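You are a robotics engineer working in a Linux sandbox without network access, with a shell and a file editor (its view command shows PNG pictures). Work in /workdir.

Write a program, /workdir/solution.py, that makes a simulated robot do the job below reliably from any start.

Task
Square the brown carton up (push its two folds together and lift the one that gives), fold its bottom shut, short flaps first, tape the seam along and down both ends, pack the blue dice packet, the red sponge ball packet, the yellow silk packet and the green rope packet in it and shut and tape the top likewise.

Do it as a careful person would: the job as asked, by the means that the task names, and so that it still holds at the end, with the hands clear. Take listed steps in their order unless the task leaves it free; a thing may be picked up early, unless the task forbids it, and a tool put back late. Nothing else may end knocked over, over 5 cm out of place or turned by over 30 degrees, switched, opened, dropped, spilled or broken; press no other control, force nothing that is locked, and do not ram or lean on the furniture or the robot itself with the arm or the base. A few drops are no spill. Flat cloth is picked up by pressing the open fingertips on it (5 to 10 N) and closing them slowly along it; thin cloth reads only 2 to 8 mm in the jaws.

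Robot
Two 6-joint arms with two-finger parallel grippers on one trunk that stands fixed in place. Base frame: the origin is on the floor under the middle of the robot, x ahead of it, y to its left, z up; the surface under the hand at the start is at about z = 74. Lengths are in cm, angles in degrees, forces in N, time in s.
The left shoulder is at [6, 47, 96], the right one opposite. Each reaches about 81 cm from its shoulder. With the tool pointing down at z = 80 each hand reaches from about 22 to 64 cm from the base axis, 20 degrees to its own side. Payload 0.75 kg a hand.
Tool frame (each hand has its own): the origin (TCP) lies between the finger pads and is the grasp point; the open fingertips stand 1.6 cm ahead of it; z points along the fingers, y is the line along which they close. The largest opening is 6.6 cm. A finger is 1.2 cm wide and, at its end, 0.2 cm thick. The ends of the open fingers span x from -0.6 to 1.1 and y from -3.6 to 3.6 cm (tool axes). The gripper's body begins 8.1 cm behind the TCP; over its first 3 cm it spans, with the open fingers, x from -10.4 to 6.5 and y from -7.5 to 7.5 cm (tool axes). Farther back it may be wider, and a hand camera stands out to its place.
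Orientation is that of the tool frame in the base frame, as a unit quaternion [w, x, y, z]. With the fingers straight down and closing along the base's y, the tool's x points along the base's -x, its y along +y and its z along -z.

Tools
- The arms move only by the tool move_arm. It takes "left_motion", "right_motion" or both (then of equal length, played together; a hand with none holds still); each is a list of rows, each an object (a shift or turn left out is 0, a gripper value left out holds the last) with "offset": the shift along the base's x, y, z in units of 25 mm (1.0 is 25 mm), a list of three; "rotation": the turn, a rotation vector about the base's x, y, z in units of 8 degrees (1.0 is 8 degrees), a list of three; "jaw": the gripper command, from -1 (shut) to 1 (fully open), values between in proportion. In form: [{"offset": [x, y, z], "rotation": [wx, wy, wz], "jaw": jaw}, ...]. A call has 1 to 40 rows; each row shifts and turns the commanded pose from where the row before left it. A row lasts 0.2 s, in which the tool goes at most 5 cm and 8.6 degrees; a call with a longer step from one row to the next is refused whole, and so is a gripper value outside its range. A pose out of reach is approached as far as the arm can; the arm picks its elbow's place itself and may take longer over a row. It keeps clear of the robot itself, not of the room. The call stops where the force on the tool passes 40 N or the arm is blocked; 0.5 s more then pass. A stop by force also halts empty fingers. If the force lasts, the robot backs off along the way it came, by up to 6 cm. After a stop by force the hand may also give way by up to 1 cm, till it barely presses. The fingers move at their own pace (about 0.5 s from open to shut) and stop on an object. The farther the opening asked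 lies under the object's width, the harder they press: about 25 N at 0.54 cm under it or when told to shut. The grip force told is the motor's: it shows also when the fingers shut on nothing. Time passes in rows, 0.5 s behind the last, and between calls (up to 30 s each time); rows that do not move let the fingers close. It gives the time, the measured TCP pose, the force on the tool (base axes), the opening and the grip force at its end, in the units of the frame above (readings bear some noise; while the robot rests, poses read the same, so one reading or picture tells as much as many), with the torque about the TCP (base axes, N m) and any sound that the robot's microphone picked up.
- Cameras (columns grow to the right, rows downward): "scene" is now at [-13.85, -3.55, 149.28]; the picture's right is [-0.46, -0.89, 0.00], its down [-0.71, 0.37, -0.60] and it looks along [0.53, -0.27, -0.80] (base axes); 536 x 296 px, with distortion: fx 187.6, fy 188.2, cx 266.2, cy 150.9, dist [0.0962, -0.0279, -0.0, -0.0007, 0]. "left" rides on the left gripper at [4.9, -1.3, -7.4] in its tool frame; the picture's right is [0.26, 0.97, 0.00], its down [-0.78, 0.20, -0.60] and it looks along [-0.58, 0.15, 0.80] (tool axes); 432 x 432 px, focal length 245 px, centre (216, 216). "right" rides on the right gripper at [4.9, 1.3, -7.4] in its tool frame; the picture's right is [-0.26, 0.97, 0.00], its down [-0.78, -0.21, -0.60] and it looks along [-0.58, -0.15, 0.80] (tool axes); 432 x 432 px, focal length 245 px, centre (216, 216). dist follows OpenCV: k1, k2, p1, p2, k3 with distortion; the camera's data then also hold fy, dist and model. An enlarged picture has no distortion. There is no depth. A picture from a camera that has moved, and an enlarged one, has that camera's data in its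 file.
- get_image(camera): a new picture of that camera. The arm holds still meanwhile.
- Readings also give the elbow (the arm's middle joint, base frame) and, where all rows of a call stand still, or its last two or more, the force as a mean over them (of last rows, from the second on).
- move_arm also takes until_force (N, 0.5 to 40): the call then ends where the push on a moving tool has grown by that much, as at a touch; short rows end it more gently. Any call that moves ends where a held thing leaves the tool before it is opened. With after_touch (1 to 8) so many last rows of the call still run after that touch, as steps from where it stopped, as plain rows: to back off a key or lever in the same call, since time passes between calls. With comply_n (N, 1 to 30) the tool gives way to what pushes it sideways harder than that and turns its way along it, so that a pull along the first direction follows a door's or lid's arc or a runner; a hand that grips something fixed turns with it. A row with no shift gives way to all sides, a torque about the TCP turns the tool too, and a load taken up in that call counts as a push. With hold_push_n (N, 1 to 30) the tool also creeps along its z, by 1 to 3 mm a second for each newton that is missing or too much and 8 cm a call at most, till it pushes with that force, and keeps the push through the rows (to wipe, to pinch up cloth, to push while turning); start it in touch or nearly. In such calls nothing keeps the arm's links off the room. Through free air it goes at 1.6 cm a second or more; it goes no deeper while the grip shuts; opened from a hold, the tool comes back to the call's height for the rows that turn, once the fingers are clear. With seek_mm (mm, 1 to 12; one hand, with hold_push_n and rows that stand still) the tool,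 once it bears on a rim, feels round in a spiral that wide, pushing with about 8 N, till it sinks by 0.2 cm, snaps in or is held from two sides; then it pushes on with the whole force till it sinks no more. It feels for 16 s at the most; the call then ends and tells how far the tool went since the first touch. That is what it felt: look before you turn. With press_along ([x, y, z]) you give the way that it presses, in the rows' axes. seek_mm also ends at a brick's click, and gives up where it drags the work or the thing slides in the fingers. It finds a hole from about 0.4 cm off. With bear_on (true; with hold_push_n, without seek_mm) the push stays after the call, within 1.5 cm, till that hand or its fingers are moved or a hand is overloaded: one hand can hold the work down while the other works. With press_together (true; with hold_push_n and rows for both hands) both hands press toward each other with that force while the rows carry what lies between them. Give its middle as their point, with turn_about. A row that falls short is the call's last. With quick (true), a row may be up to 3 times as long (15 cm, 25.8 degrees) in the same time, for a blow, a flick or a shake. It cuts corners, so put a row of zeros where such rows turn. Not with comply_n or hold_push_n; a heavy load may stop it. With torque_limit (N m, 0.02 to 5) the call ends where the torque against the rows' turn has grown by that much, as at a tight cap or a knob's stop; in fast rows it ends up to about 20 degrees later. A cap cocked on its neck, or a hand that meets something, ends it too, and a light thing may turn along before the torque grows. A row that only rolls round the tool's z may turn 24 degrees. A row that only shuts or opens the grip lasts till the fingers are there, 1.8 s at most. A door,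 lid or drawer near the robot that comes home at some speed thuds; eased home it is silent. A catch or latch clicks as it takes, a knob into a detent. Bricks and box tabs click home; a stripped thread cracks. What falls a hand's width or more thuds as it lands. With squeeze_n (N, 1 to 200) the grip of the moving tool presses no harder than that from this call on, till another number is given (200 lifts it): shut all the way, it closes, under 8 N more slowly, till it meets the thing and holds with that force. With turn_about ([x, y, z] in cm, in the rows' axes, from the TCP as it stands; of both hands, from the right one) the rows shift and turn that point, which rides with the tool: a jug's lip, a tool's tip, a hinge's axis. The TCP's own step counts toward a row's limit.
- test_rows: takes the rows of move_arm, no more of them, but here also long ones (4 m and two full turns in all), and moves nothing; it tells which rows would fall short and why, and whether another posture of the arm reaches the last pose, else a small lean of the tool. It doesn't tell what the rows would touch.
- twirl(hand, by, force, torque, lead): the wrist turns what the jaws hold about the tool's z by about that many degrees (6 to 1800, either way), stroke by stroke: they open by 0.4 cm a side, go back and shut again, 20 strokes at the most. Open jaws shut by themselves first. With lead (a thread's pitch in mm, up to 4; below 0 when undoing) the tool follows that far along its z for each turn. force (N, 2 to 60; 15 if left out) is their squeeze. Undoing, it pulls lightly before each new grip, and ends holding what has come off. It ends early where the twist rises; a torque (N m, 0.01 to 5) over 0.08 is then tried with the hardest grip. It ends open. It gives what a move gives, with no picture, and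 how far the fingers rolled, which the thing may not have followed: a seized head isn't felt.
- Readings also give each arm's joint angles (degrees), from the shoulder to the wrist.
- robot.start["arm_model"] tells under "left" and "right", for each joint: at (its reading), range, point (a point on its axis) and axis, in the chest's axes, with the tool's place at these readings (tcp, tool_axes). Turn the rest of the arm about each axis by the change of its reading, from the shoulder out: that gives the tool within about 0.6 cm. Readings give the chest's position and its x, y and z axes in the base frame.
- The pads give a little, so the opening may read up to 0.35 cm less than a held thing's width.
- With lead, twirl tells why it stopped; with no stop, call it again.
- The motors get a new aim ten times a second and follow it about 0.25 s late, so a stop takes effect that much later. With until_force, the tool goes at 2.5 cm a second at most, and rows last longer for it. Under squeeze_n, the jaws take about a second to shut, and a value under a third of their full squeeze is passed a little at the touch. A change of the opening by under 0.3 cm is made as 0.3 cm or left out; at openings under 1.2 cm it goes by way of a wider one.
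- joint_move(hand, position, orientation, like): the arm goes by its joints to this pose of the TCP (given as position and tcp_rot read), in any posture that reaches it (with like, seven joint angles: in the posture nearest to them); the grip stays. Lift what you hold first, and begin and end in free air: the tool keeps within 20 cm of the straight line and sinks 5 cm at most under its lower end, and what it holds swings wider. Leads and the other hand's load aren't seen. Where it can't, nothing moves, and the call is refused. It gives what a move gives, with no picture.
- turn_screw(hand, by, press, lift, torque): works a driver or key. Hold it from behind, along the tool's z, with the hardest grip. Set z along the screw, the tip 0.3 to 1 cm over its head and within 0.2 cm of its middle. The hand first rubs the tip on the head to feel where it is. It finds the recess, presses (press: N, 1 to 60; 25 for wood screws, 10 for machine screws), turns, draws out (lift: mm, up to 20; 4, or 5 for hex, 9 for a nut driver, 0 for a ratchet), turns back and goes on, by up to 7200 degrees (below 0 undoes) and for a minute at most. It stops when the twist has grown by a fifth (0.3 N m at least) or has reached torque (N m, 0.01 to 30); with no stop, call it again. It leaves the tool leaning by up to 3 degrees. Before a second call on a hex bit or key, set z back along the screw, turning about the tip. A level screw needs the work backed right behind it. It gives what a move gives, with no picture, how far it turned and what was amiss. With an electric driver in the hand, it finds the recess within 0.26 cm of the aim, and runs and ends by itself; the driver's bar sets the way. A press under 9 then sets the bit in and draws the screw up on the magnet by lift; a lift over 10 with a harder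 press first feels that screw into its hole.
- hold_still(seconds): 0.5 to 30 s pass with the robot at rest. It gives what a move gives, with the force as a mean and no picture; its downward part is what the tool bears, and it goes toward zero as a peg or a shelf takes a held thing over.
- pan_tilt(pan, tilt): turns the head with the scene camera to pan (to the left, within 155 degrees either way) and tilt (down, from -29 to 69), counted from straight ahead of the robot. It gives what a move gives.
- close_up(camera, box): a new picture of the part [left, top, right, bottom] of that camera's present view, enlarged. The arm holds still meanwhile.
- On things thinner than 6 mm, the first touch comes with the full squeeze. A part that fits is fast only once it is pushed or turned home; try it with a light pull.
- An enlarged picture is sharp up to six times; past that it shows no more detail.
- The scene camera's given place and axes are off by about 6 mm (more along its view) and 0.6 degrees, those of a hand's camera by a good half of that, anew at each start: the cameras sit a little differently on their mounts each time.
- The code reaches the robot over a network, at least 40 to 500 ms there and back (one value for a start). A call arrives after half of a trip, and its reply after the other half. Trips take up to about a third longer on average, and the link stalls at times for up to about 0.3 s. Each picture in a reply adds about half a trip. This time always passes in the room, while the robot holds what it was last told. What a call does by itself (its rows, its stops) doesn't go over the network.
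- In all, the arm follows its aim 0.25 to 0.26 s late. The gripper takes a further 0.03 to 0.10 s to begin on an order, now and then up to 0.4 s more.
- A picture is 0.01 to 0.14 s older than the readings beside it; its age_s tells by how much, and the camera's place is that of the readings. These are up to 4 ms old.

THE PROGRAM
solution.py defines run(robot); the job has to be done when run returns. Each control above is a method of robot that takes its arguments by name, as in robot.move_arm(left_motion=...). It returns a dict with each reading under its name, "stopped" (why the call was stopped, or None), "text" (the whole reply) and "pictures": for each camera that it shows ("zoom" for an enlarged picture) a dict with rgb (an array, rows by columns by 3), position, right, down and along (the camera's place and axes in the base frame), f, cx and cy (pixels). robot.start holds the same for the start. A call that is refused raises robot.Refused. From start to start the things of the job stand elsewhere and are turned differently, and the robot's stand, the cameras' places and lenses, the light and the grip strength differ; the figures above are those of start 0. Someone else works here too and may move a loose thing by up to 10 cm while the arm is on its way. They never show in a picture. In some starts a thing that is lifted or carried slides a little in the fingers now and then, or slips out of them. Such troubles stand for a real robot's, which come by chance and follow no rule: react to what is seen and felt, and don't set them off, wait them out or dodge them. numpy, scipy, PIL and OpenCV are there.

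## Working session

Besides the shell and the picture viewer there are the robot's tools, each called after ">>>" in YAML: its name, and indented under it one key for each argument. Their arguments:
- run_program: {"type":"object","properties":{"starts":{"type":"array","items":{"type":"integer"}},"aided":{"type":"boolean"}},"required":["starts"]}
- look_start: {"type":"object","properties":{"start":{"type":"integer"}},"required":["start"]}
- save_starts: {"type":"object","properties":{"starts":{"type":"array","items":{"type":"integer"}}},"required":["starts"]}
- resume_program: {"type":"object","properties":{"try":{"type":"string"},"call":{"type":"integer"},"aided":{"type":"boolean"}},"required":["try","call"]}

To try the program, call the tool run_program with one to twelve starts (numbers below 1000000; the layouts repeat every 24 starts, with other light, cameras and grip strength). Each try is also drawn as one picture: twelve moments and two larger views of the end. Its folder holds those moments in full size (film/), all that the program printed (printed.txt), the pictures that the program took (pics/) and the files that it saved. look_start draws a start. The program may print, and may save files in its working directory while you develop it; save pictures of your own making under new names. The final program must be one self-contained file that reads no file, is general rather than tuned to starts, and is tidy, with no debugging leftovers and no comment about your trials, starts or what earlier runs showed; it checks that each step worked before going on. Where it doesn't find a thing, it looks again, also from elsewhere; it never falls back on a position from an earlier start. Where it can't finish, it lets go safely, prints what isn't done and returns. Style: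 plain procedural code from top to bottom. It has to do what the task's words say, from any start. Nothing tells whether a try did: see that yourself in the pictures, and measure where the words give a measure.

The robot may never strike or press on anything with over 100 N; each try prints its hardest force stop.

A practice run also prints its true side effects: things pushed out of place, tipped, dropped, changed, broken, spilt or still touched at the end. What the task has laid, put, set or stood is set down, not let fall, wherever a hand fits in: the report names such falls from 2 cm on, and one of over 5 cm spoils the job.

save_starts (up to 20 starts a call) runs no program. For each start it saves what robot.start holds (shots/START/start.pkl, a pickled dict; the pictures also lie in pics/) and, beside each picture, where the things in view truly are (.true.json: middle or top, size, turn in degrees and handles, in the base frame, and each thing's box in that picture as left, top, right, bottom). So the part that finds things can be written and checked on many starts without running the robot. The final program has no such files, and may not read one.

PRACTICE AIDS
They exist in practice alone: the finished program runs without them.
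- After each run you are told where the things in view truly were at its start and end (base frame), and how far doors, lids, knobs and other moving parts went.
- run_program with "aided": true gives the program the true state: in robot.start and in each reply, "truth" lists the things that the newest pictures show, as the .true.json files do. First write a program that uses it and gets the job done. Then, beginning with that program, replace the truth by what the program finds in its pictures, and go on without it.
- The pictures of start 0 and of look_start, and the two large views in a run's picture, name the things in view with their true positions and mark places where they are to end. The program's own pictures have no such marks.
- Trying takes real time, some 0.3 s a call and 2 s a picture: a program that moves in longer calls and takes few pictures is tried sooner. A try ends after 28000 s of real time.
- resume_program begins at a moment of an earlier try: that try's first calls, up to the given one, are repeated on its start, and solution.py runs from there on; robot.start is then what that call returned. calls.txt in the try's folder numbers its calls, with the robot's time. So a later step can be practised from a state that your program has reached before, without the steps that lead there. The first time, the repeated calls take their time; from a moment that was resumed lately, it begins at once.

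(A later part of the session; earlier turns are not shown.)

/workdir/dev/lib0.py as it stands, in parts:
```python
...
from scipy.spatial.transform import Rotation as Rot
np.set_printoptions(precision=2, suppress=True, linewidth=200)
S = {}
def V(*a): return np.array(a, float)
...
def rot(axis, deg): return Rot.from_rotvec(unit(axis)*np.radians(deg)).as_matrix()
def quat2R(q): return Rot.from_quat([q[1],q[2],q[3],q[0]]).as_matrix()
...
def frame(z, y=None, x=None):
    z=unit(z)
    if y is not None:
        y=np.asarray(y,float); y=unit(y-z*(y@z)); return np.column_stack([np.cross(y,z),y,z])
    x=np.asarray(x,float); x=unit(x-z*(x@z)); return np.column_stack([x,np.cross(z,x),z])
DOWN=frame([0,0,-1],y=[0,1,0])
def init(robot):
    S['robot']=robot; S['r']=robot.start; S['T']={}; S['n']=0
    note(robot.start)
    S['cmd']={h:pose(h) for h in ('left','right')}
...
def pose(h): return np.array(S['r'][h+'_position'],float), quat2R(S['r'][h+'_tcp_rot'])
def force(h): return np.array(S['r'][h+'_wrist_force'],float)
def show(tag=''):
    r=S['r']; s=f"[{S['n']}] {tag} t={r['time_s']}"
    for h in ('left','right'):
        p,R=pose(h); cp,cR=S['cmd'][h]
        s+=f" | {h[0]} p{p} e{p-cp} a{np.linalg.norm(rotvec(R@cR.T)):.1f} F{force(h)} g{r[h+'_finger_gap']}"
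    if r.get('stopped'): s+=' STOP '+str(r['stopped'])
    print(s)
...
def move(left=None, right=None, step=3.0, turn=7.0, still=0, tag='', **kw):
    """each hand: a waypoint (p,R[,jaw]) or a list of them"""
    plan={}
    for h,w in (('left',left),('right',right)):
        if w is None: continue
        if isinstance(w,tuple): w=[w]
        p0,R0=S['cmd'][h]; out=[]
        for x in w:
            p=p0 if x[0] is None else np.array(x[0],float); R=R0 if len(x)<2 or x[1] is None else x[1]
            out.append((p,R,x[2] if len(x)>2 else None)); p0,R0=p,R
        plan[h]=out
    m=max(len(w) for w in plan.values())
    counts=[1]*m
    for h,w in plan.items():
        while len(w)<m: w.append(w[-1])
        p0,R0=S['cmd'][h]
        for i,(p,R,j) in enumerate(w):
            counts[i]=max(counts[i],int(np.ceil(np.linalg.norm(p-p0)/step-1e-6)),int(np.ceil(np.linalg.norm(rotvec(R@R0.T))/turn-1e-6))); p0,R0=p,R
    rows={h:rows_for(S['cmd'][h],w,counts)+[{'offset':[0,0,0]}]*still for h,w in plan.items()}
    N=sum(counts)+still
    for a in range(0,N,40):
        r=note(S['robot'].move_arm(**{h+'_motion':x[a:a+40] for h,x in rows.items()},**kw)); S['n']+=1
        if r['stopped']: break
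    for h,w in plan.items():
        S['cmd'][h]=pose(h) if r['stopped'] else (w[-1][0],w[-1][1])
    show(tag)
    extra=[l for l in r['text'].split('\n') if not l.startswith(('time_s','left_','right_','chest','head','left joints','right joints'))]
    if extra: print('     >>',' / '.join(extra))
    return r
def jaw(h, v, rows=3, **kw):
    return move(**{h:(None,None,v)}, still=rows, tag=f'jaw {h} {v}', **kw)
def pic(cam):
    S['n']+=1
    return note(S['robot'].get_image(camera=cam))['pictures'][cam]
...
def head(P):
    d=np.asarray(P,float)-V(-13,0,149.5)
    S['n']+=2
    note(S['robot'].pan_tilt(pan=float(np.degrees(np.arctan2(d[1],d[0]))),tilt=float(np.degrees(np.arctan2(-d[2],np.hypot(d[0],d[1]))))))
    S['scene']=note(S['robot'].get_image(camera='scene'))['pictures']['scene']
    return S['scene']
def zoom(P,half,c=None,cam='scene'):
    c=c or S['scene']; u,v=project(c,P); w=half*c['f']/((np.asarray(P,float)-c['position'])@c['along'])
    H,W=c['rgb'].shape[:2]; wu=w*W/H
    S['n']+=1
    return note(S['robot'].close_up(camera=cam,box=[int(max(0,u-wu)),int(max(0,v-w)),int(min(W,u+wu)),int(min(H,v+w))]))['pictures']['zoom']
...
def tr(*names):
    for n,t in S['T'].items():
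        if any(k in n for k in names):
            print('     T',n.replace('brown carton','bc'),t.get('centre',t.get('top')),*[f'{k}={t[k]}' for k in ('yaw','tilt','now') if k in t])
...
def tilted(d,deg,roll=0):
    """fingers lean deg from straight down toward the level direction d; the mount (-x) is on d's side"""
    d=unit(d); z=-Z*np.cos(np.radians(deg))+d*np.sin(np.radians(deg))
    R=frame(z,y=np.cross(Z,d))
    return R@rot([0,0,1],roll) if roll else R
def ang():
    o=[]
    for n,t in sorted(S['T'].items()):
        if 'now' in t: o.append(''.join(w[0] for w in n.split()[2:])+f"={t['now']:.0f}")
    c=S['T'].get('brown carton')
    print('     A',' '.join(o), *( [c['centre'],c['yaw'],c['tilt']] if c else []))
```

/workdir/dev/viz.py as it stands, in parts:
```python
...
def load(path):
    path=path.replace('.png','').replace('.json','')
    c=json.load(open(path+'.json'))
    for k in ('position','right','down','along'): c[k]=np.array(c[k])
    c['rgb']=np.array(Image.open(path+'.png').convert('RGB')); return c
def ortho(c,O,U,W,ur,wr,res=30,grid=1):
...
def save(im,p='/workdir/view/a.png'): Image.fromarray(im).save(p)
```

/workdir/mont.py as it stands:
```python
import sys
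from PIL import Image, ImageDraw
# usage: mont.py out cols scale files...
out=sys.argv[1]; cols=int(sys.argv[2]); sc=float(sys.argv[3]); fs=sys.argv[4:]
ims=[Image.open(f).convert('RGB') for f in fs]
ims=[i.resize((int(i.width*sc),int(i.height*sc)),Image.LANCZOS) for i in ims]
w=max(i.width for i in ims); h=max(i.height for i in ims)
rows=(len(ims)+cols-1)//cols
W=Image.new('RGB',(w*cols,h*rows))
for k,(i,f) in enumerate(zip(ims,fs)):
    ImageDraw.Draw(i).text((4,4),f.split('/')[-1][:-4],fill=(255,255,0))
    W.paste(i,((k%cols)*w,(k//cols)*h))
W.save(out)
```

```bash
cd /workdir; head -c 1900 runs/006_start21/printed.txt; python3 mont.py view/a.png 3 1 $(ls runs/006_start21/pics/*zoom.png)
```

```text
[1]  t=3.4 | l p[36.53  9.59 87.26] e[-0.4   0.27  0.03] a1.3 F[-8.7  5.8  2. ] g6.61 | r p[ 37.96 -32.93  87.66] e[-0.43 -0.27  0.21] a1.6 F[-7.9 -0.6 -0.2] g6.61
[2]  t=4.7 | l p[36.57  9.45 77.89] e[-0.36  0.13  0.16] a1.4 F[-1.   1.9  2.8] g6.61 | r p[ 38.   -32.61  78.67] e[-0.39  0.05  0.72] a1.5 F[-0.9 -0.2 11.1] g6.55
[6]  t=7.6 | l p[36.6   9.57 76.21] e[0. 0. 0.] a0.0 F[ 0.7  0.1 -0.1] g6.58 | r p[ 37.73 -32.66  75.93] e[0. 0. 0.] a0.0 F[-2.2 -1.3  4.5] g6.55 STOP stopped in row 3 (left hand): the force on the tool passed its limit at 40 N (the readings are from after the stop); the commanded pose is now the measured one
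     >> stops so far: 1, the hardest at 40 N / stopped in row 3 (left hand): the force on the tool passed its limit at 40 N (the readings are from after the stop); the commanded pose is now the measured one
[9]  t=9.8 | l p[37.08  8.99 76.27] e[0. 0. 0.] a0.0 F[ 0.6 -0.3  2.5] g6.61 | r p[ 38.39 -32.01  75.94] e[0. 0. 0.] a0.0 F[-2.4  0.6  1.2] g6.58 STOP stopped in row 7 (left hand): the force on the tool passed its limit at 40 N (the readings are from after the stop); the commanded pose is now the measured one
     >> stops so far: 2, the hardest at 40 N / stopped in row 7 (left hand): the force on the tool passed its limit at 40 N (the readings are from after the stop); the commanded pose is now the measured one
     A bbf=0 btf=0 bw=178 fbf=0 ftf=0 lbf=0 ltf=0 lw=2 [37.4, -4.2, 74.2] -88.0 0
[11] 8 t=11.0 | l p[37.09  9.01 76.27] e[0.01 0.02 0.  ] a0.3 F[-0.3 -0.1  1.1] g6.61 | r p[ 37.89 -30.47  76.24] e[-0.4  -0.75 -0.66] a1.2 F[-0.5 -2.6 -8.3] g6.61
     >> stops so far: 2, the hardest at 40 N
     A bbf=0 btf=0 bw=178 fbf=0 ftf=0 lbf=0 ltf=0 lw=2 [37.3, -3.8, 74.2] -90.0 0
[13] 16 t=12.1 | l p[37.13  9.05 76.23] e[ 0.05  0.06 -0.04] a0.3 F[-0.7  1.2  1. ] g6.58 | r p[ 38.24 -30.34  77.99] e[-0.04 -1.02 -0.82] a1.5 F[-0.4 -3.6 -8. ] g
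```

View /workdir/view/a.png

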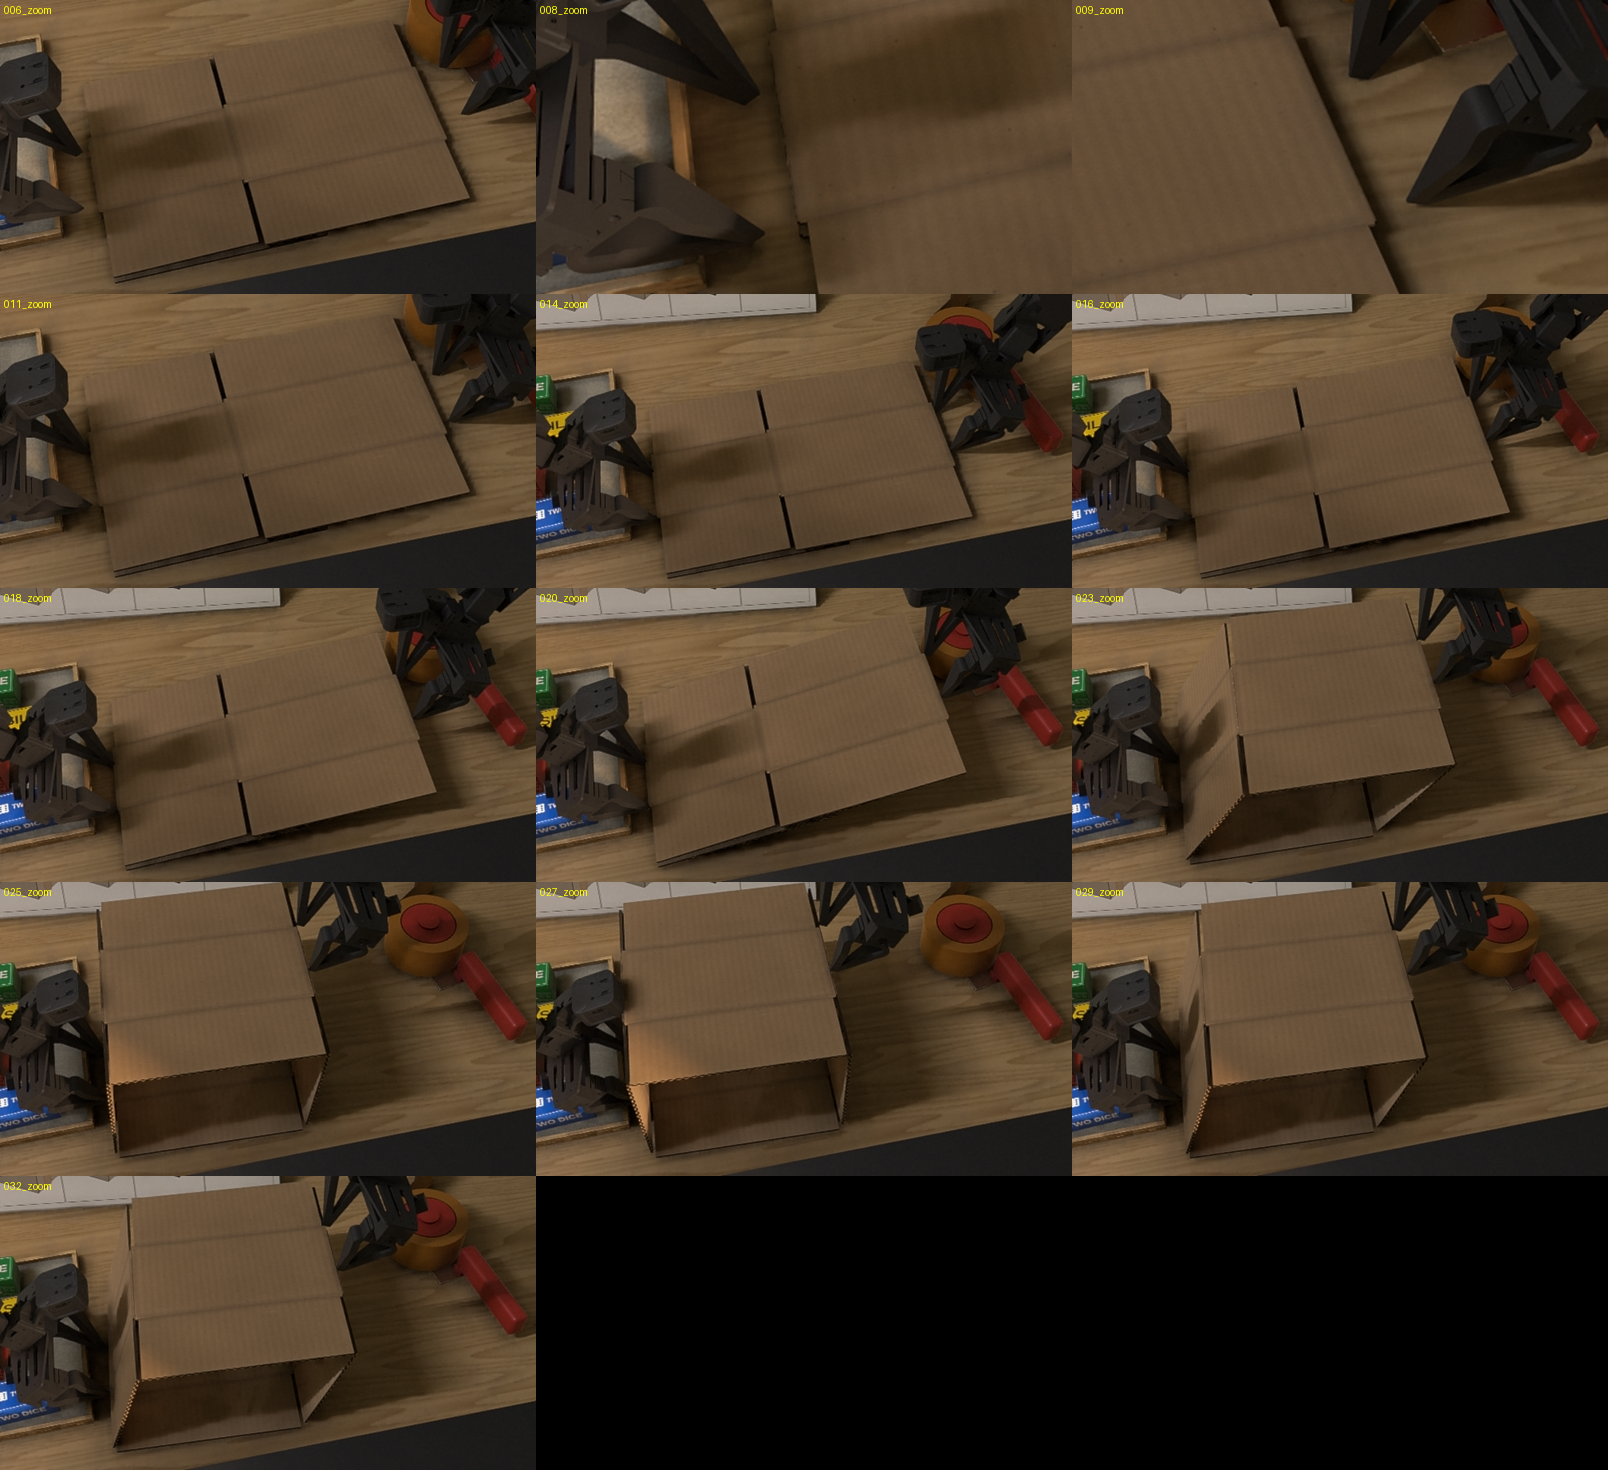

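```bash
cd /workdir; tail -8 runs/006_start21/calls.txt; cat >> dev/lib0.py <<'EOF'
import builtins
_log=open('log.txt','w')
def print(*a):
    builtins.print(*a,file=_log,flush=True)
EOF
python3 - <<'EOF'
s=open('/workdir/dev/lib0.py').read()
s=s.replace("('time_s','left_','right_','chest','head','left joints','right joints')","('time_s','left_','right_','chest','head','left joints','right joints','stops so far','stopped in')")
s=s.replace("s+=' STOP '+str(r['stopped'])","s+=' STOP '+str(r['stopped'])[:90]")
s=s.replace("    for h in ('left','right'):\n        p,R=pose(h); cp,cR=S['cmd'][h]","    for h in hands:\n        p,R=pose(h); cp,cR=S['cmd'][h]").replace("def show(tag=''):","def show(tag='',hands=('left','right')):").replace("    show(tag)\n","    show(tag,list(plan))\n")
s=s.replace("np.set_printoptions(precision=2","np.set_printoptions(precision=1")
open('/workdir/dev/lib0.py','w').write(s)
EOF
cat > dev/e4.py <<'EOF'
def run(robot):
    init(robot)
    C=V(38,-3,74); u=rot(Z,-92)[:,0]; w=np.cross(Z,u)
    head(C+Z*7)
    def look(t=''): zoom(C+Z*7+u*3,18); print(t); ang()
    pl,RL=pose('left'); pr,RR=pose('right')
    move(right=(pr+u*6+Z*2,RR),step=1); look()
    move(right=(pr+u*14+Z*6,RR),left=(pl-u*2+Z*4,RL),step=1); look('free')
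    robot.hold_still(seconds=20); look('20s')
EOF
cat dev/lib0.py dev/e4.py > solution.py
```

```text
21 18.5 s move_arm
22 18.6 s close_up
23 20.1 s move_arm
24 20.1 s close_up
25 21.7 s move_arm
26 21.8 s close_up
27 32.4 s hold_still
28 32.4 s close_up
```

>>> resume_program:
  try: "006_start21"
  call: 23
  aided: true

```text
start 21: the program ran to its end; ended at 47 s after 8 calls; force stops 3, the hardest at 40 N; side effects: none; picture: runs/007_start21/film.png
truly, at the start (base frame, cm): brown carton middle [37.4, -4.2, 74.2], turned -88.0 degrees; blue dice packet middle [34.2, 18.6, 76.0], turned -86.0 degrees; brown carton inside top [33.0, -4.3, 81.8], turned -88.0 degrees; red sponge ball packet middle [40.6, 24.2, 76.5], turned -91.0 degrees; yellow silk packet middle [47.3, 19.4, 75.8], turned -87.0 degrees; green rope packet middle [53.5, 23.5, 76.3], turned -92.0 degrees; brown carton left bottom flap middle [28.8, -1.0, 74.8], turned to 0.0 degrees (shut 90.0, open 0.0); brown carton front bottom flap middle [28.5, -4.5, 74.2], turned to 0.0 degrees (shut 90.0, open 0.0); stock tray middle [43.7, 21.3, 74.6], turned -89.0 degrees; brown carton left wall middle [37.3, -0.7, 74.8], turned to 2.0 degrees (shut 90.0, open 0.0); brown carton back bottom flap middle [29.1, -19.5, 75.1], turned to 0.0 degrees (shut 90.0, open 0.0); brown carton back wall middle [38.0, -19.2, 75.1], turned to 178.0 degrees (shut 90.0, open 0.0); brown carton left top flap middle [45.8, -0.4, 74.8], turned to 0.0 degrees (shut 90.0, open 0.0); brown carton front top flap middle [46.3, -3.9, 74.2], turned to 0.0 degrees (shut 90.0, open 0.0); brown carton back top flap middle [46.8, -18.8, 75.1], turned to 0.0 degrees (shut 90.0, open 0.0); red tape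 gun middle [44.3, -37.6, 76.9], turned 12.0 degrees
truly, at the end (base frame, cm): brown carton middle [38.3, -3.0, 74.2], turned -92.0 degrees; blue dice packet middle [34.3, 18.9, 76.0], turned -86.0 degrees; brown carton inside top [33.8, -2.8, 81.8], turned -92.0 degrees; red sponge ball packet middle [40.7, 24.5, 76.5], turned -91.0 degrees; yellow silk packet middle [47.4, 19.5, 75.8], turned -87.0 degrees; green rope packet middle [53.5, 23.6, 76.3], turned -92.0 degrees; brown carton left wall middle [38.4, 2.0, 78.9], turned to 35.2 degrees (shut 90.0, open 0.0); brown carton left bottom flap middle [29.9, 2.2, 78.8], turned to 1.1 degrees (shut 90.0, open 0.0); stock tray middle [43.8, 21.5, 74.6], turned -89.0 degrees; brown carton left top flap middle [46.9, 1.8, 78.9], turned to -0.0 degrees (shut 90.0, open 0.0); brown carton front bottom flap middle [29.4, -2.7, 74.2], turned to 0.2 degrees (shut 90.0, open 0.0); brown carton front top flap middle [47.1, -3.2, 74.2], turned to 0.3 degrees (shut 90.0, open 0.0); brown carton back wall middle [37.9, -15.2, 83.2], turned to 144.8 degrees (shut 90.0, open 0.0); brown carton right wall middle [37.8, -20.2, 78.5], turned to 35.2 degrees (shut 90.0, open 0.0); brown carton back top flap middle [46.8, -15.5, 83.2], turned to -0.0 degrees (shut 90.0, open 0.0); brown carton right top flap middle [46.3, -20.4, 78.5], turned to -0.0 degrees (shut 90.0, open 0.0)
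truly, parts that move: brown carton left bottom flap turns from 90 (shut) to 0 (open) degrees: 0 at the start, 0 to 1.1 on the way, 1.1 at the end; brown carton front bottom flap turns from 90 (shut) to 0 (open) degrees: 0 at the start, 0 to 0.2 on the way, 0.2 at the end; brown carton left wall turns from 90 (shut) to 0 (open) degrees: 2 at the start, 2 to 89.3 on the way, 35.2 at the end; brown carton back bottom flap turns from 90 (shut) to 0 (open) degrees: 0 at the start, 0 to 0 on the way, -0 at the end; brown carton back wall turns from 90 (shut) to 0 (open) degrees: 178 at the start, 90.7 to 178 on the way, 144.8 at the end; brown carton left top flap turns from 90 (shut) to 0 (open) degrees: 0 at the start, 0 to 0 on the way, -0 at the end; brown carton front top flap turns from 90 (shut) to 0 (open) degrees: 0 at the start, 0 to 0.3 on the way, 0.3 at the end; brown carton back top flap turns from 90 (shut) to 0 (open) degrees: 0 at the start, 0 to 0 on the way, -0 at the end
```

```bash
cd /workdir; python3 -c "
import sys,glob; sys.path.insert(0,'dev')
from viz import *
rows=[]
for ss in ([0,4,9],[13,15,21]):
  row=[]
  for s in ss:
    c=load(f'shots/{s}/pics/000_scene')
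    row.append(ortho(c,[0,0,74],[0,-1,0],[1,0,0],(-60,75),(10,100),4,10))
  rows.append(np.hstack(row))
row=[]
for s,z in ((2,74),(2,83.3),(9,83.3)):
    c=load(f'shots/{s}/pics/000_scene')
    row.append(ortho(c,[0,0,z],[0,-1,0],[1,0,0],(-60,75),(-20,70),4,10))
rows.append(np.hstack(row))
save(np.vstack(rows))
"
cat > dev/e5.py <<'EOF'
def run(robot):
    init(robot)
    g=S['T']['red tape gun']; G=V(*g['centre']); RG=rot(Z,g['yaw']); gx,gy=RG[:,0],RG[:,1]
    Hd=G+RG@V(-8.0,-1.8,0)
    R=tilted(gx,45)
    move(left=([30,35,108],DOWN), right=(Hd+Z*14,R))
    head(G); 
    move(right=(Hd-R[:,2]*5,R)); zoom(G,14); pic('right')
    move(right=(Hd+R[:,2]*0.3,R),step=1); zoom(G,14); pic('right')
    jaw('right',-1,6); zoom(G,14); tr('gun'); print(S['r']['right_finger_force'])
    move(right=(Hd+Z*4,R),step=1,still=3); zoom(G,14); tr('gun')
    move(right=(Hd+Z*12,R),step=1,still=3); zoom(G+Z*8,16); tr('gun');pic('right')
    Q=rot(gy,90)
    move(right=(V(42,-28,112),Q@R),still=3); head([42,-28,100]); zoom([42,-28,100],20); tr('gun'); pic('right')
EOF
cat dev/lib0.py dev/e5.py > solution.py
```

```text
(no output)
```

View /workdir/view/a.png

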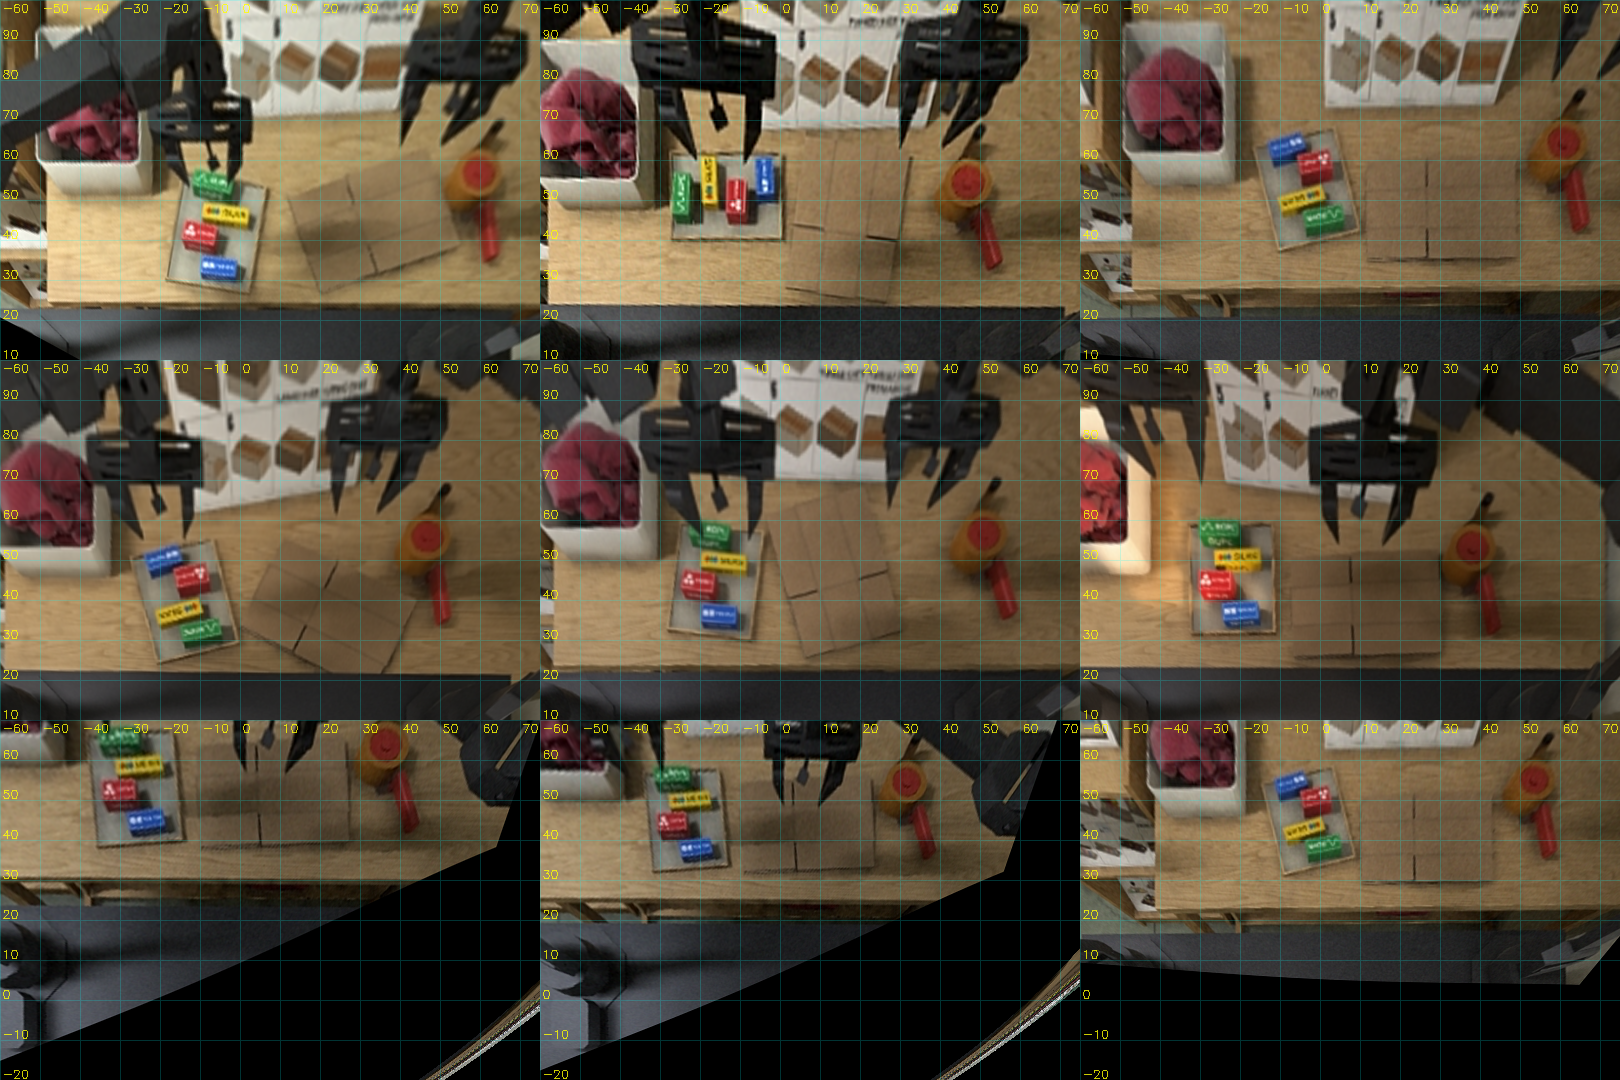

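>>> run_program:
  starts: [21]
  aided: true

```text
start 21: the program ran to its end; ended at 19 s after 21 calls; force stops 0; side effects: none; picture: runs/008_start21/film.png
truly, at the start (base frame, cm): brown carton middle [37.4, -4.2, 74.2], turned -88.0 degrees; blue dice packet middle [34.2, 18.6, 76.0], turned -86.0 degrees; brown carton inside top [33.0, -4.3, 81.8], turned -88.0 degrees; red sponge ball packet middle [40.6, 24.2, 76.5], turned -91.0 degrees; yellow silk packet middle [47.3, 19.4, 75.8], turned -87.0 degrees; green rope packet middle [53.5, 23.5, 76.3], turned -92.0 degrees; brown carton left bottom flap middle [28.8, -1.0, 74.8], turned to 0.0 degrees (shut 90.0, open 0.0); brown carton front bottom flap middle [28.5, -4.5, 74.2], turned to 0.0 degrees (shut 90.0, open 0.0); stock tray middle [43.7, 21.3, 74.6], turned -89.0 degrees; brown carton left wall middle [37.3, -0.7, 74.8], turned to 2.0 degrees (shut 90.0, open 0.0); brown carton back bottom flap middle [29.1, -19.5, 75.1], turned to 0.0 degrees (shut 90.0, open 0.0); brown carton back wall middle [38.0, -19.2, 75.1], turned to 178.0 degrees (shut 90.0, open 0.0); brown carton left top flap middle [45.8, -0.4, 74.8], turned to 0.0 degrees (shut 90.0, open 0.0); brown carton front top flap middle [46.3, -3.9, 74.2], turned to 0.0 degrees (shut 90.0, open 0.0); brown carton back top flap middle [46.8, -18.8, 75.1], turned to 0.0 degrees (shut 90.0, open 0.0); red tape gun middle [44.3, -37.6, 76.9], turned 12.0 degrees
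truly, at the end (base frame, cm): brown carton middle [37.4, -4.2, 74.2], turned -88.0 degrees; blue dice packet middle [34.2, 18.6, 76.0], turned -86.0 degrees; brown carton inside top [33.0, -4.3, 81.8], turned -88.0 degrees; red sponge ball packet middle [40.6, 24.2, 76.5], turned -91.0 degrees; yellow silk packet middle [47.3, 19.4, 75.8], turned -87.0 degrees; green rope packet middle [53.5, 23.5, 76.3], turned -92.0 degrees; stock tray middle [43.7, 21.3, 74.6], turned -89.0 degrees; red tape gun middle [44.3, -37.6, 76.9], turned 12.0 degrees; brown carton back wall middle [38.0, -19.2, 75.1], turned to 178.0 degrees (shut 90.0, open 0.0); red t-shirt middle [59.4, 52.6, 79.0], its own corners (two of the hem, then the upper outer ends) [[55.1, 42.8, 74.6], [56.9, 46.0, 74.5], [63.4, 43.0, 77.4], [61.9, 43.0, 74.8]], the middle of its top edge [61.6, 58.4, 82.3], 12% lying open; brown carton back top flap middle [46.8, -18.8, 75.1], turned to 0.0 degrees (shut 90.0, open 0.0); brown carton back bottom flap middle [29.1, -19.5, 75.1], turned to 0.0 degrees (shut 90.0, open 0.0)
truly, parts that move: brown carton left bottom flap turns from 90 (shut) to 0 (open) degrees: 0 at the start, 0 to 0 on the way, 0 at the end; brown carton front bottom flap turns from 90 (shut) to 0 (open) degrees: 0 at the start, 0 to 0 on the way, 0 at the end; brown carton left wall turns from 90 (shut) to 0 (open) degrees: 2 at the start, 2 to 2 on the way, 2 at the end; brown carton back bottom flap turns from 90 (shut) to 0 (open) degrees: 0 at the start, 0 to 0 on the way, 0 at the end; brown carton back wall turns from 90 (shut) to 0 (open) degrees: 178 at the start, 178 to 178 on the way, 178 at the end; brown carton left top flap turns from 90 (shut) to 0 (open) degrees: 0 at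 the start, 0 to 0 on the way, 0 at the end; brown carton front top flap turns from 90 (shut) to 0 (open) degrees: 0 at the start, 0 to 0 on the way, 0 at the end; brown carton back top flap turns from 90 (shut) to 0 (open) degrees: 0 at the start, 0 to 0 on the way, 0 at the end
```

```bash
cd /workdir; cat > last.sh <<'EOF'
#!/bin/bash
# usage: last.sh [cols] [scale] [glob] : prints the log of the newest try and tiles its pictures
d=${D:-$(ls -d /workdir/runs/* | tail -1)}
echo $d; [ -z "$NOLOG" ] && cat $d/log.txt | cut -c1-220; tail -n 12 $d/printed.txt
python3 /workdir/mont.py /workdir/view/a.png ${1:-3} ${2:-1} $(ls $d/pics/${3:-*}.png | grep -v '/000_' | grep -v scene)
EOF
chmod +x last.sh; ./last.sh 3 1
```

```text
/workdir/runs/008_start21
[1]  t=3.7 | l p[ 30.3  35.  108.1] e[ 0.3 -0.   0.1] a0.1 F[ 7.3 -4.1  2.7] g6.61 | r p[ 36.6 -40.3  91.8] e[-0.3  0.7  0.9] a1.2 F[ 0.8 -0.4  4.7] g6.61
     >> right hand out of reach, approached as far as the arm can: row 13 (row 13: the arm can't take that pose from this posture; short by 0.8 cm and 1.0 degrees)
[4]  t=6.3 | r p[ 36.3 -40.5  90.8] e[ 2.9  1.2 10.4] a1.0 F[ 1.2 -2.1  5.8] g6.61
     >> right hand out of reach, approached as far as the arm can: row 1 (row 1: the arm can't take that pose from this posture; short by 1.8 cm and 0.0 degrees)
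[7]  t=7.2 | r p[ 36.2 -40.5  90.7] e[-0.8  0.5 14.1] a1.0 F[4.  0.5 2.9] g6.61
     >> right hand out of reach, approached as far as the arm can: row 1 (row 1: the arm can't take that pose from this posture; short by 0.9 cm and 0.0 degrees)
[10] jaw right -1 t=9.8 | r p[ 36.2 -40.5  90.7] e[-0.9  0.5 14. ] a1.3 F[0.3 0.1 1.4] g0.0
     T red tape gun [44.3, -37.6, 76.9] yaw=12.0 tilt=0
25.6
[12]  t=12.0 | r p[ 35.7 -40.5  94.3] e[-1.2  0.5 13.4] a2.0 F[ 0.9  2.5 -8.1] g0.0
     T red tape gun [44.3, -37.6, 76.9] yaw=12.0 tilt=0
[14]  t=14.9 | r p[ 36.  -40.5 102.2] e[-0.8  0.6 13.3] a2.0 F[ 2.2 -1.  -6.6] g0.0
     T red tape gun [44.3, -37.6, 76.9] yaw=12.0 tilt=0
[17]  t=17.4 | r p[ 39.2 -32.7 116.7] e[-2.8 -4.7  4.7] a34.0 F[-11.2  -5.7 -10.4] g0.0
     >> right hand out of reach, approached as far as the arm can: row 9 (row 9: joint 5 at its end (1 is at the shoulder); short by 2.2 cm and 7.0 degrees)
     T red tape gun [44.3, -37.6, 76.9] yaw=12.0 tilt=0
```

View /workdir/view/a.png

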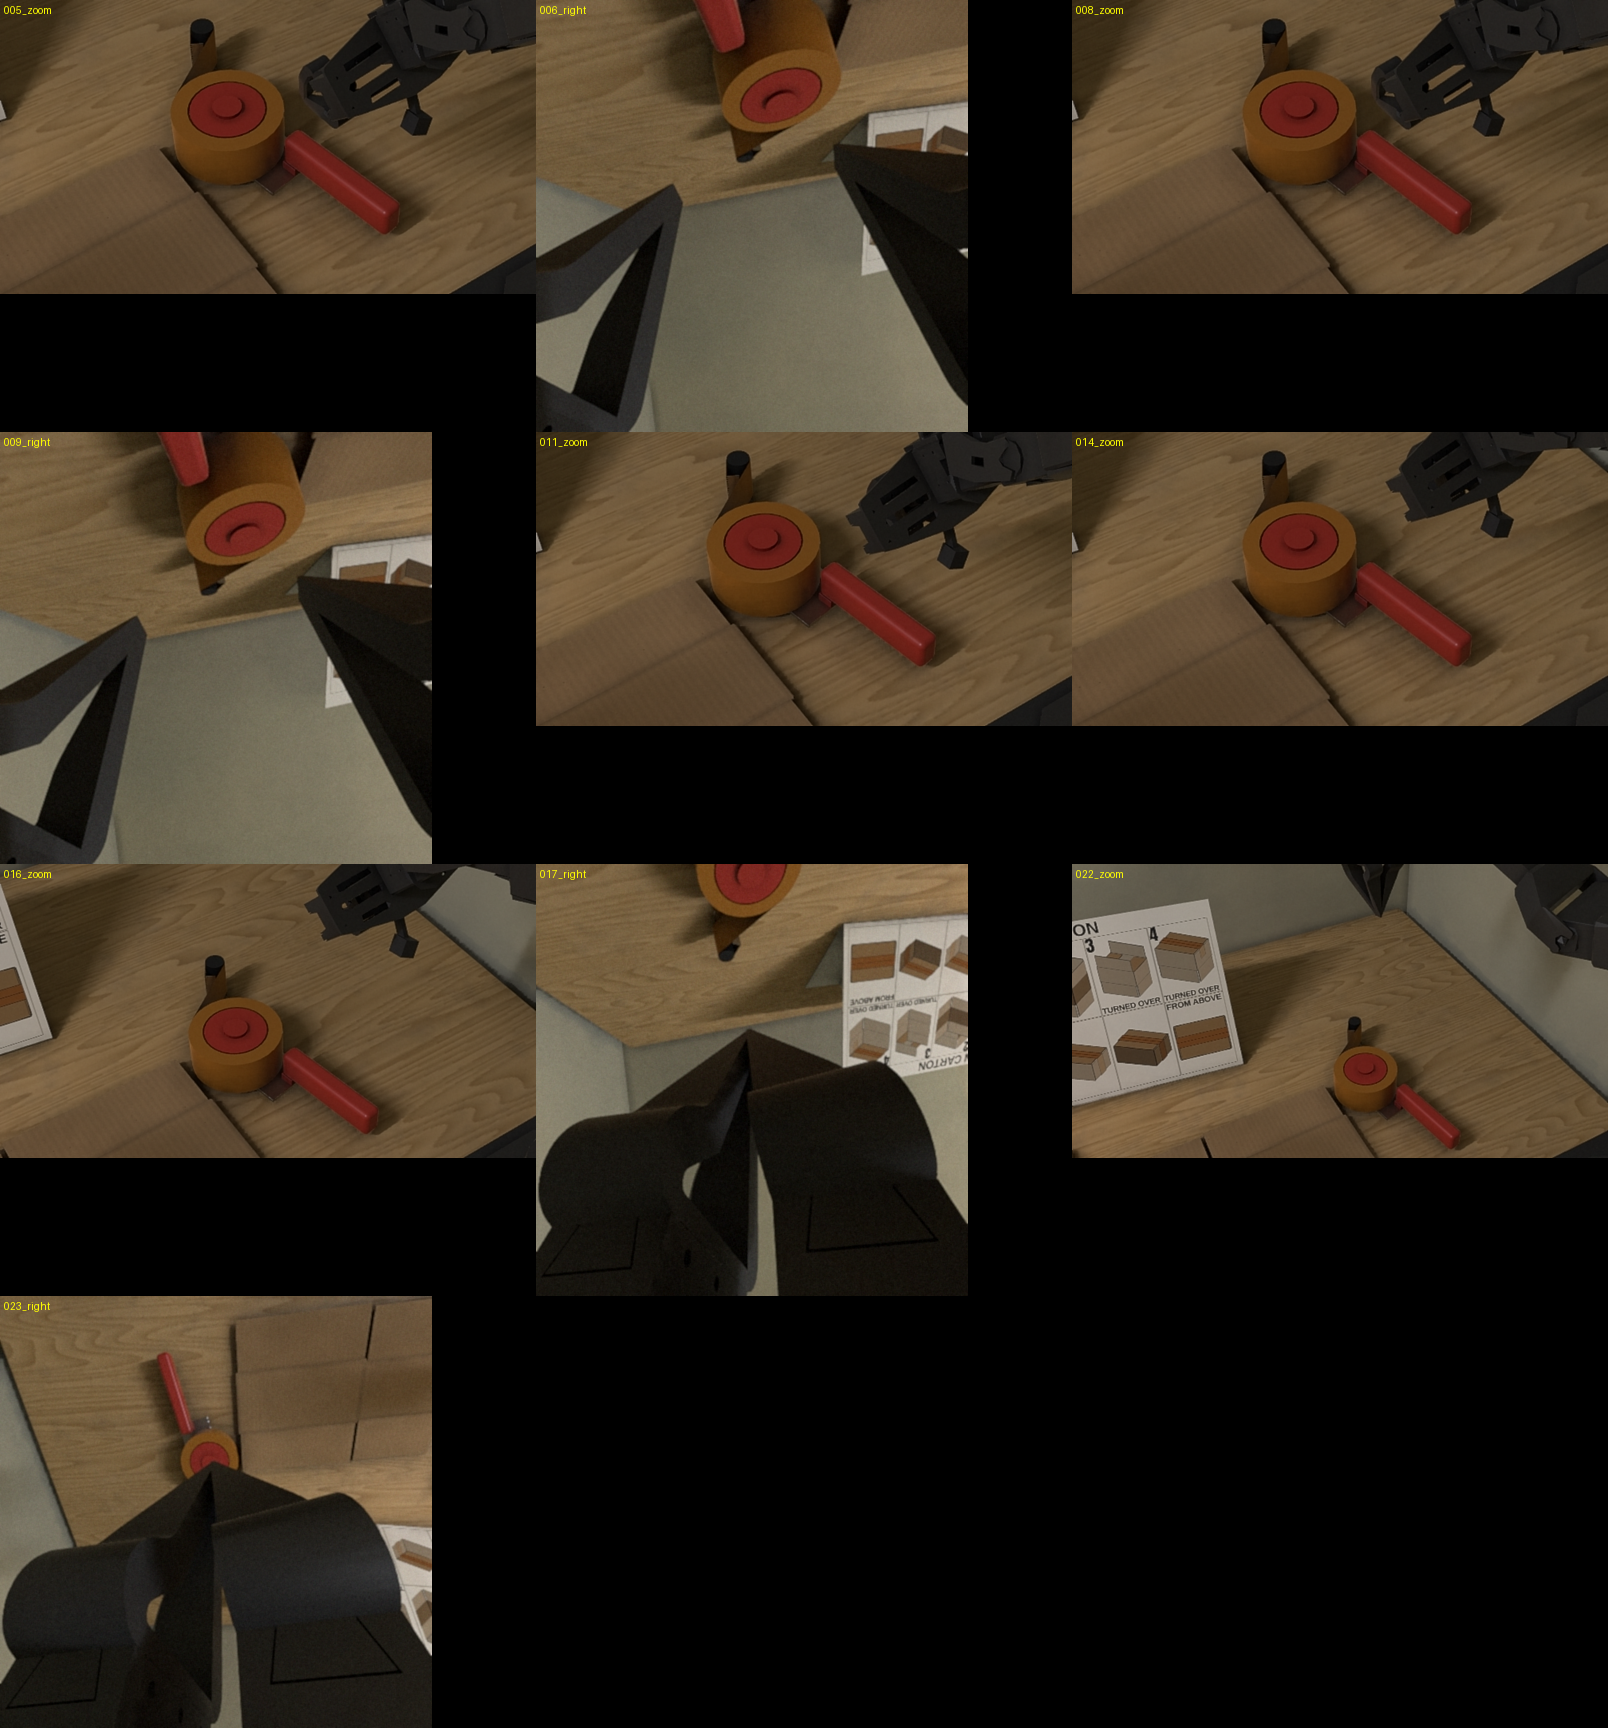

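```bash
cd /workdir; cat >> dev/lib0.py <<'EOF'
SH={'left':V(6,47,96),'right':V(6,-47,96)}
def ik(h,p,R,flip=False):
    """joint angles (right-arm signs) and wrist distance"""
    w=np.asarray(p,float)-R[:,2]*19.97-SH[h]
    q0=np.degrees(np.arctan2(w[1],w[0])); r=np.hypot(w[0],w[1]); d=np.hypot(r,w[2])
    a,b=np.hypot(5.96,30),30.0; off=np.degrees(np.arctan2(5.96,30))
    dd=min(d,a+b-1e-6)
    e=np.degrees(np.arccos((dd*dd-a*a-b*b)/(2*a*b)))
    q1=np.degrees(np.arctan2(r,w[2]))-np.degrees(np.arccos((a*a+dd*dd-b*b)/(2*a*dd)))-off
    q3=e+off
    M=(rot(Z,q0)@rot([0,1,0],q1+q3)).T@R
    q5=np.degrees(np.arccos(np.clip(M[2,2],-1,1))); q4=np.degrees(np.arctan2(M[1,2],M[0,2])); q6=np.degrees(np.arctan2(M[2,1],-M[2,0]))
    if flip: q5=-q5; q4=(q4+360)%360-180; q6=(q6+360)%360-180
    return V(q0,q1,q3,q4,q5,q6),d
def joints(h):
    q=np.array(S['r'][h+'_joint angles'])[[0,1,3,4,5,6]]
    return q*(V(-1,1,1,-1,1,-1) if h=='left' else 1)
EOF
python3 - <<'EOF'
s=open('/workdir/dev/lib0.py').read()
s=s.replace("S['cmd'][h]=pose(h) if r['stopped'] else","S['cmd'][h]=pose(h) if r['stopped'] or h+' hand out of reach' in r['text'] else")
open('/workdir/dev/lib0.py','w').write(s)
EOF
cd dev; python3 -c "
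from lib0 import *
import builtins
s=pickle.load(open('/workdir/shots/0/start.pkl','rb'))
for h in ('left','right'):
    builtins.print(ik(h,s[h+'_position'],quat2R(s[h+'_tcp_rot'])), s[h+'_joint angles'])
for z,p in (([0,1,0],[42,-25,100]),([1,0,0],[50,-25,100]),([1,1,0],[45,-25,100])):
    builtins.print(ik('right',p,frame(z,x=[0,0,1])),ik('right',p,frame(z,x=[0,0,1]),True))
"; cd ..
cat > dev/e5.py <<'EOF'
def run(robot):
    init(robot)
    g=S['T']['red tape gun']; G=V(*g['centre']); RG=rot(Z,g['yaw']); gx,gy=RG[:,0],RG[:,1]
    Hd=G+RG@V(-6.0,-1.8,0)
    R=tilted(gx,0)
    move(left=([30,35,108],DOWN), right=(Hd+Z*14,R))
    head(G); 
    move(right=(Hd-R[:,2]*5,R)); pic('right')
    move(right=(Hd+R[:,2]*0.9,R),step=1); zoom(G,14); pic('right')
    jaw('right',-1,6); zoom(G,14); tr('gun'); print(S['r']['right_finger_force'])
    move(right=(Hd+Z*4,R),step=1,still=3); zoom(G,14); tr('gun')
    move(right=(Hd+Z*12,R),step=1,still=3); zoom(G+Z*8,16); tr('gun');pic('right')
EOF
cat dev/lib0.py dev/e5.py > solution.py
```

```text
(array([-55.5,  32.7,  60. ,  -0. ,  88.2, -55.3]), np.float64(55.173299145178845)) [55.5, 32.8, 0.0, 60.0, 0.0, 88.3, 55.2]
(array([26.8,  0.2, 98.8, -0.2, 81.7, 26.7]), np.float64(43.743547126953025)) [26.8, 0.3, 0.0, 98.8, 0.0, 81.7, 26.6]
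(array([  3.2,  20. , 117.7,  92.4,  87.8,  42.3]), np.float64(36.27838061435488)) (array([   3.2,   20. ,  117.7,  -87.6,  -87.8, -137.7]), np.float64(36.27838061435488))
(array([  42.5,   15.4,  125.6, -130.4,   62.4,  -28.6]), np.float64(32.82439489160463)) (array([ 42.5,  15.4, 125.6,  49.6, -62.4, 151.4]), np.float64(32.82439489160463))
(array([ 17.6,   7. , 139.6, 148.1,  60.8,  16.9]), np.float64(26.4016735212745)) (array([  17.6,    7. ,  139.6,  -31.9,  -60.8, -163.1]), np.float64(26.4016735212745))
```

>>> run_program:
  starts: [21]
  aided: true

```text
start 21: the program ran to its end; ended at 16 s after 15 calls; force stops 0; side effects: post gun is still touched; picture: runs/009_start21/film.png
truly, at the start (base frame, cm): brown carton middle [37.4, -4.2, 74.2], turned -88.0 degrees; blue dice packet middle [34.2, 18.6, 76.0], turned -86.0 degrees; brown carton inside top [33.0, -4.3, 81.8], turned -88.0 degrees; red sponge ball packet middle [40.6, 24.2, 76.5], turned -91.0 degrees; yellow silk packet middle [47.3, 19.4, 75.8], turned -87.0 degrees; green rope packet middle [53.5, 23.5, 76.3], turned -92.0 degrees; brown carton left bottom flap middle [28.8, -1.0, 74.8], turned to 0.0 degrees (shut 90.0, open 0.0); brown carton front bottom flap middle [28.5, -4.5, 74.2], turned to 0.0 degrees (shut 90.0, open 0.0); stock tray middle [43.7, 21.3, 74.6], turned -89.0 degrees; brown carton left wall middle [37.3, -0.7, 74.8], turned to 2.0 degrees (shut 90.0, open 0.0); brown carton back bottom flap middle [29.1, -19.5, 75.1], turned to 0.0 degrees (shut 90.0, open 0.0); brown carton back wall middle [38.0, -19.2, 75.1], turned to 178.0 degrees (shut 90.0, open 0.0); brown carton left top flap middle [45.8, -0.4, 74.8], turned to 0.0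 degrees (shut 90.0, open 0.0); brown carton front top flap middle [46.3, -3.9, 74.2], turned to 0.0 degrees (shut 90.0, open 0.0); brown carton back top flap middle [46.8, -18.8, 75.1], turned to 0.0 degrees (shut 90.0, open 0.0); red tape gun middle [44.3, -37.6, 76.9], turned 12.0 degrees
truly, at the end (base frame, cm): brown carton middle [37.4, -4.2, 74.2], turned -88.0 degrees; blue dice packet middle [34.2, 18.6, 76.0], turned -86.0 degrees; brown carton inside top [33.0, -4.3, 81.8], turned -88.0 degrees; red sponge ball packet middle [40.6, 24.2, 76.5], turned -91.0 degrees; yellow silk packet middle [47.3, 19.4, 75.8], turned -87.0 degrees; green rope packet middle [53.5, 23.5, 76.3], turned -92.0 degrees; red tape gun middle [43.6, -37.9, 84.6], turned 11.0 degrees; brown carton right wall middle [38.1, -22.7, 74.4], turned to 2.0 degrees (shut 90.0, open 0.0); brown carton right bottom flap middle [29.6, -23.0, 74.4], turned to -0.0 degrees (shut 90.0, open 0.0); brown carton back wall middle [38.0, -19.2, 75.1], turned to 178.0 degrees (shut 90.0, open 0.0); brown carton back bottom flap middle [29.1, -19.5, 75.1], turned to 0.0 degrees (shut 90.0, open 0.0); brown carton back top flap middle [46.8, -18.8, 75.1], turned to 0.0 degrees (shut 90.0, open 0.0); stock tray middle [43.7, 21.3, 74.6], turned -89.0 degrees; brown carton front bottom flap middle [28.5, -4.5, 74.2], turned to 0.0 degrees (shut 90.0, open 0.0); brown carton front top flap middle [46.3, -3.9, 74.2], turned to 0.0 degrees (shut 90.0, open 0.0); brown carton left wall middle [37.3, -0.7, 74.8], turned to 2.0 degrees (shut 90.0, open 0.0)
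truly, parts that move: brown carton left bottom flap turns from 90 (shut) to 0 (open) degrees: 0 at the start, 0 to 0 on the way, 0 at the end; brown carton front bottom flap turns from 90 (shut) to 0 (open) degrees: 0 at the start, 0 to 0 on the way, 0 at the end; brown carton left wall turns from 90 (shut) to 0 (open) degrees: 2 at the start, 2 to 2 on the way, 2 at the end; brown carton back bottom flap turns from 90 (shut) to 0 (open) degrees: 0 at the start, 0 to 0 on the way, 0 at the end; brown carton back wall turns from 90 (shut) to 0 (open) degrees: 178 at the start, 178 to 178 on the way, 178 at the end; brown carton left top flap turns from 90 (shut) to 0 (open) degrees: 0 at the start, 0 to 0 on the way, 0 at the end; brown carton front top flap turns from 90 (shut) to 0 (open) degrees: 0 at the start, 0 to 0 on the way, 0 at the end; brown carton back top flap turns from 90 (shut) to 0 (open) degrees: 0 at the start, 0 to 0 on the way, 0 at the end
```

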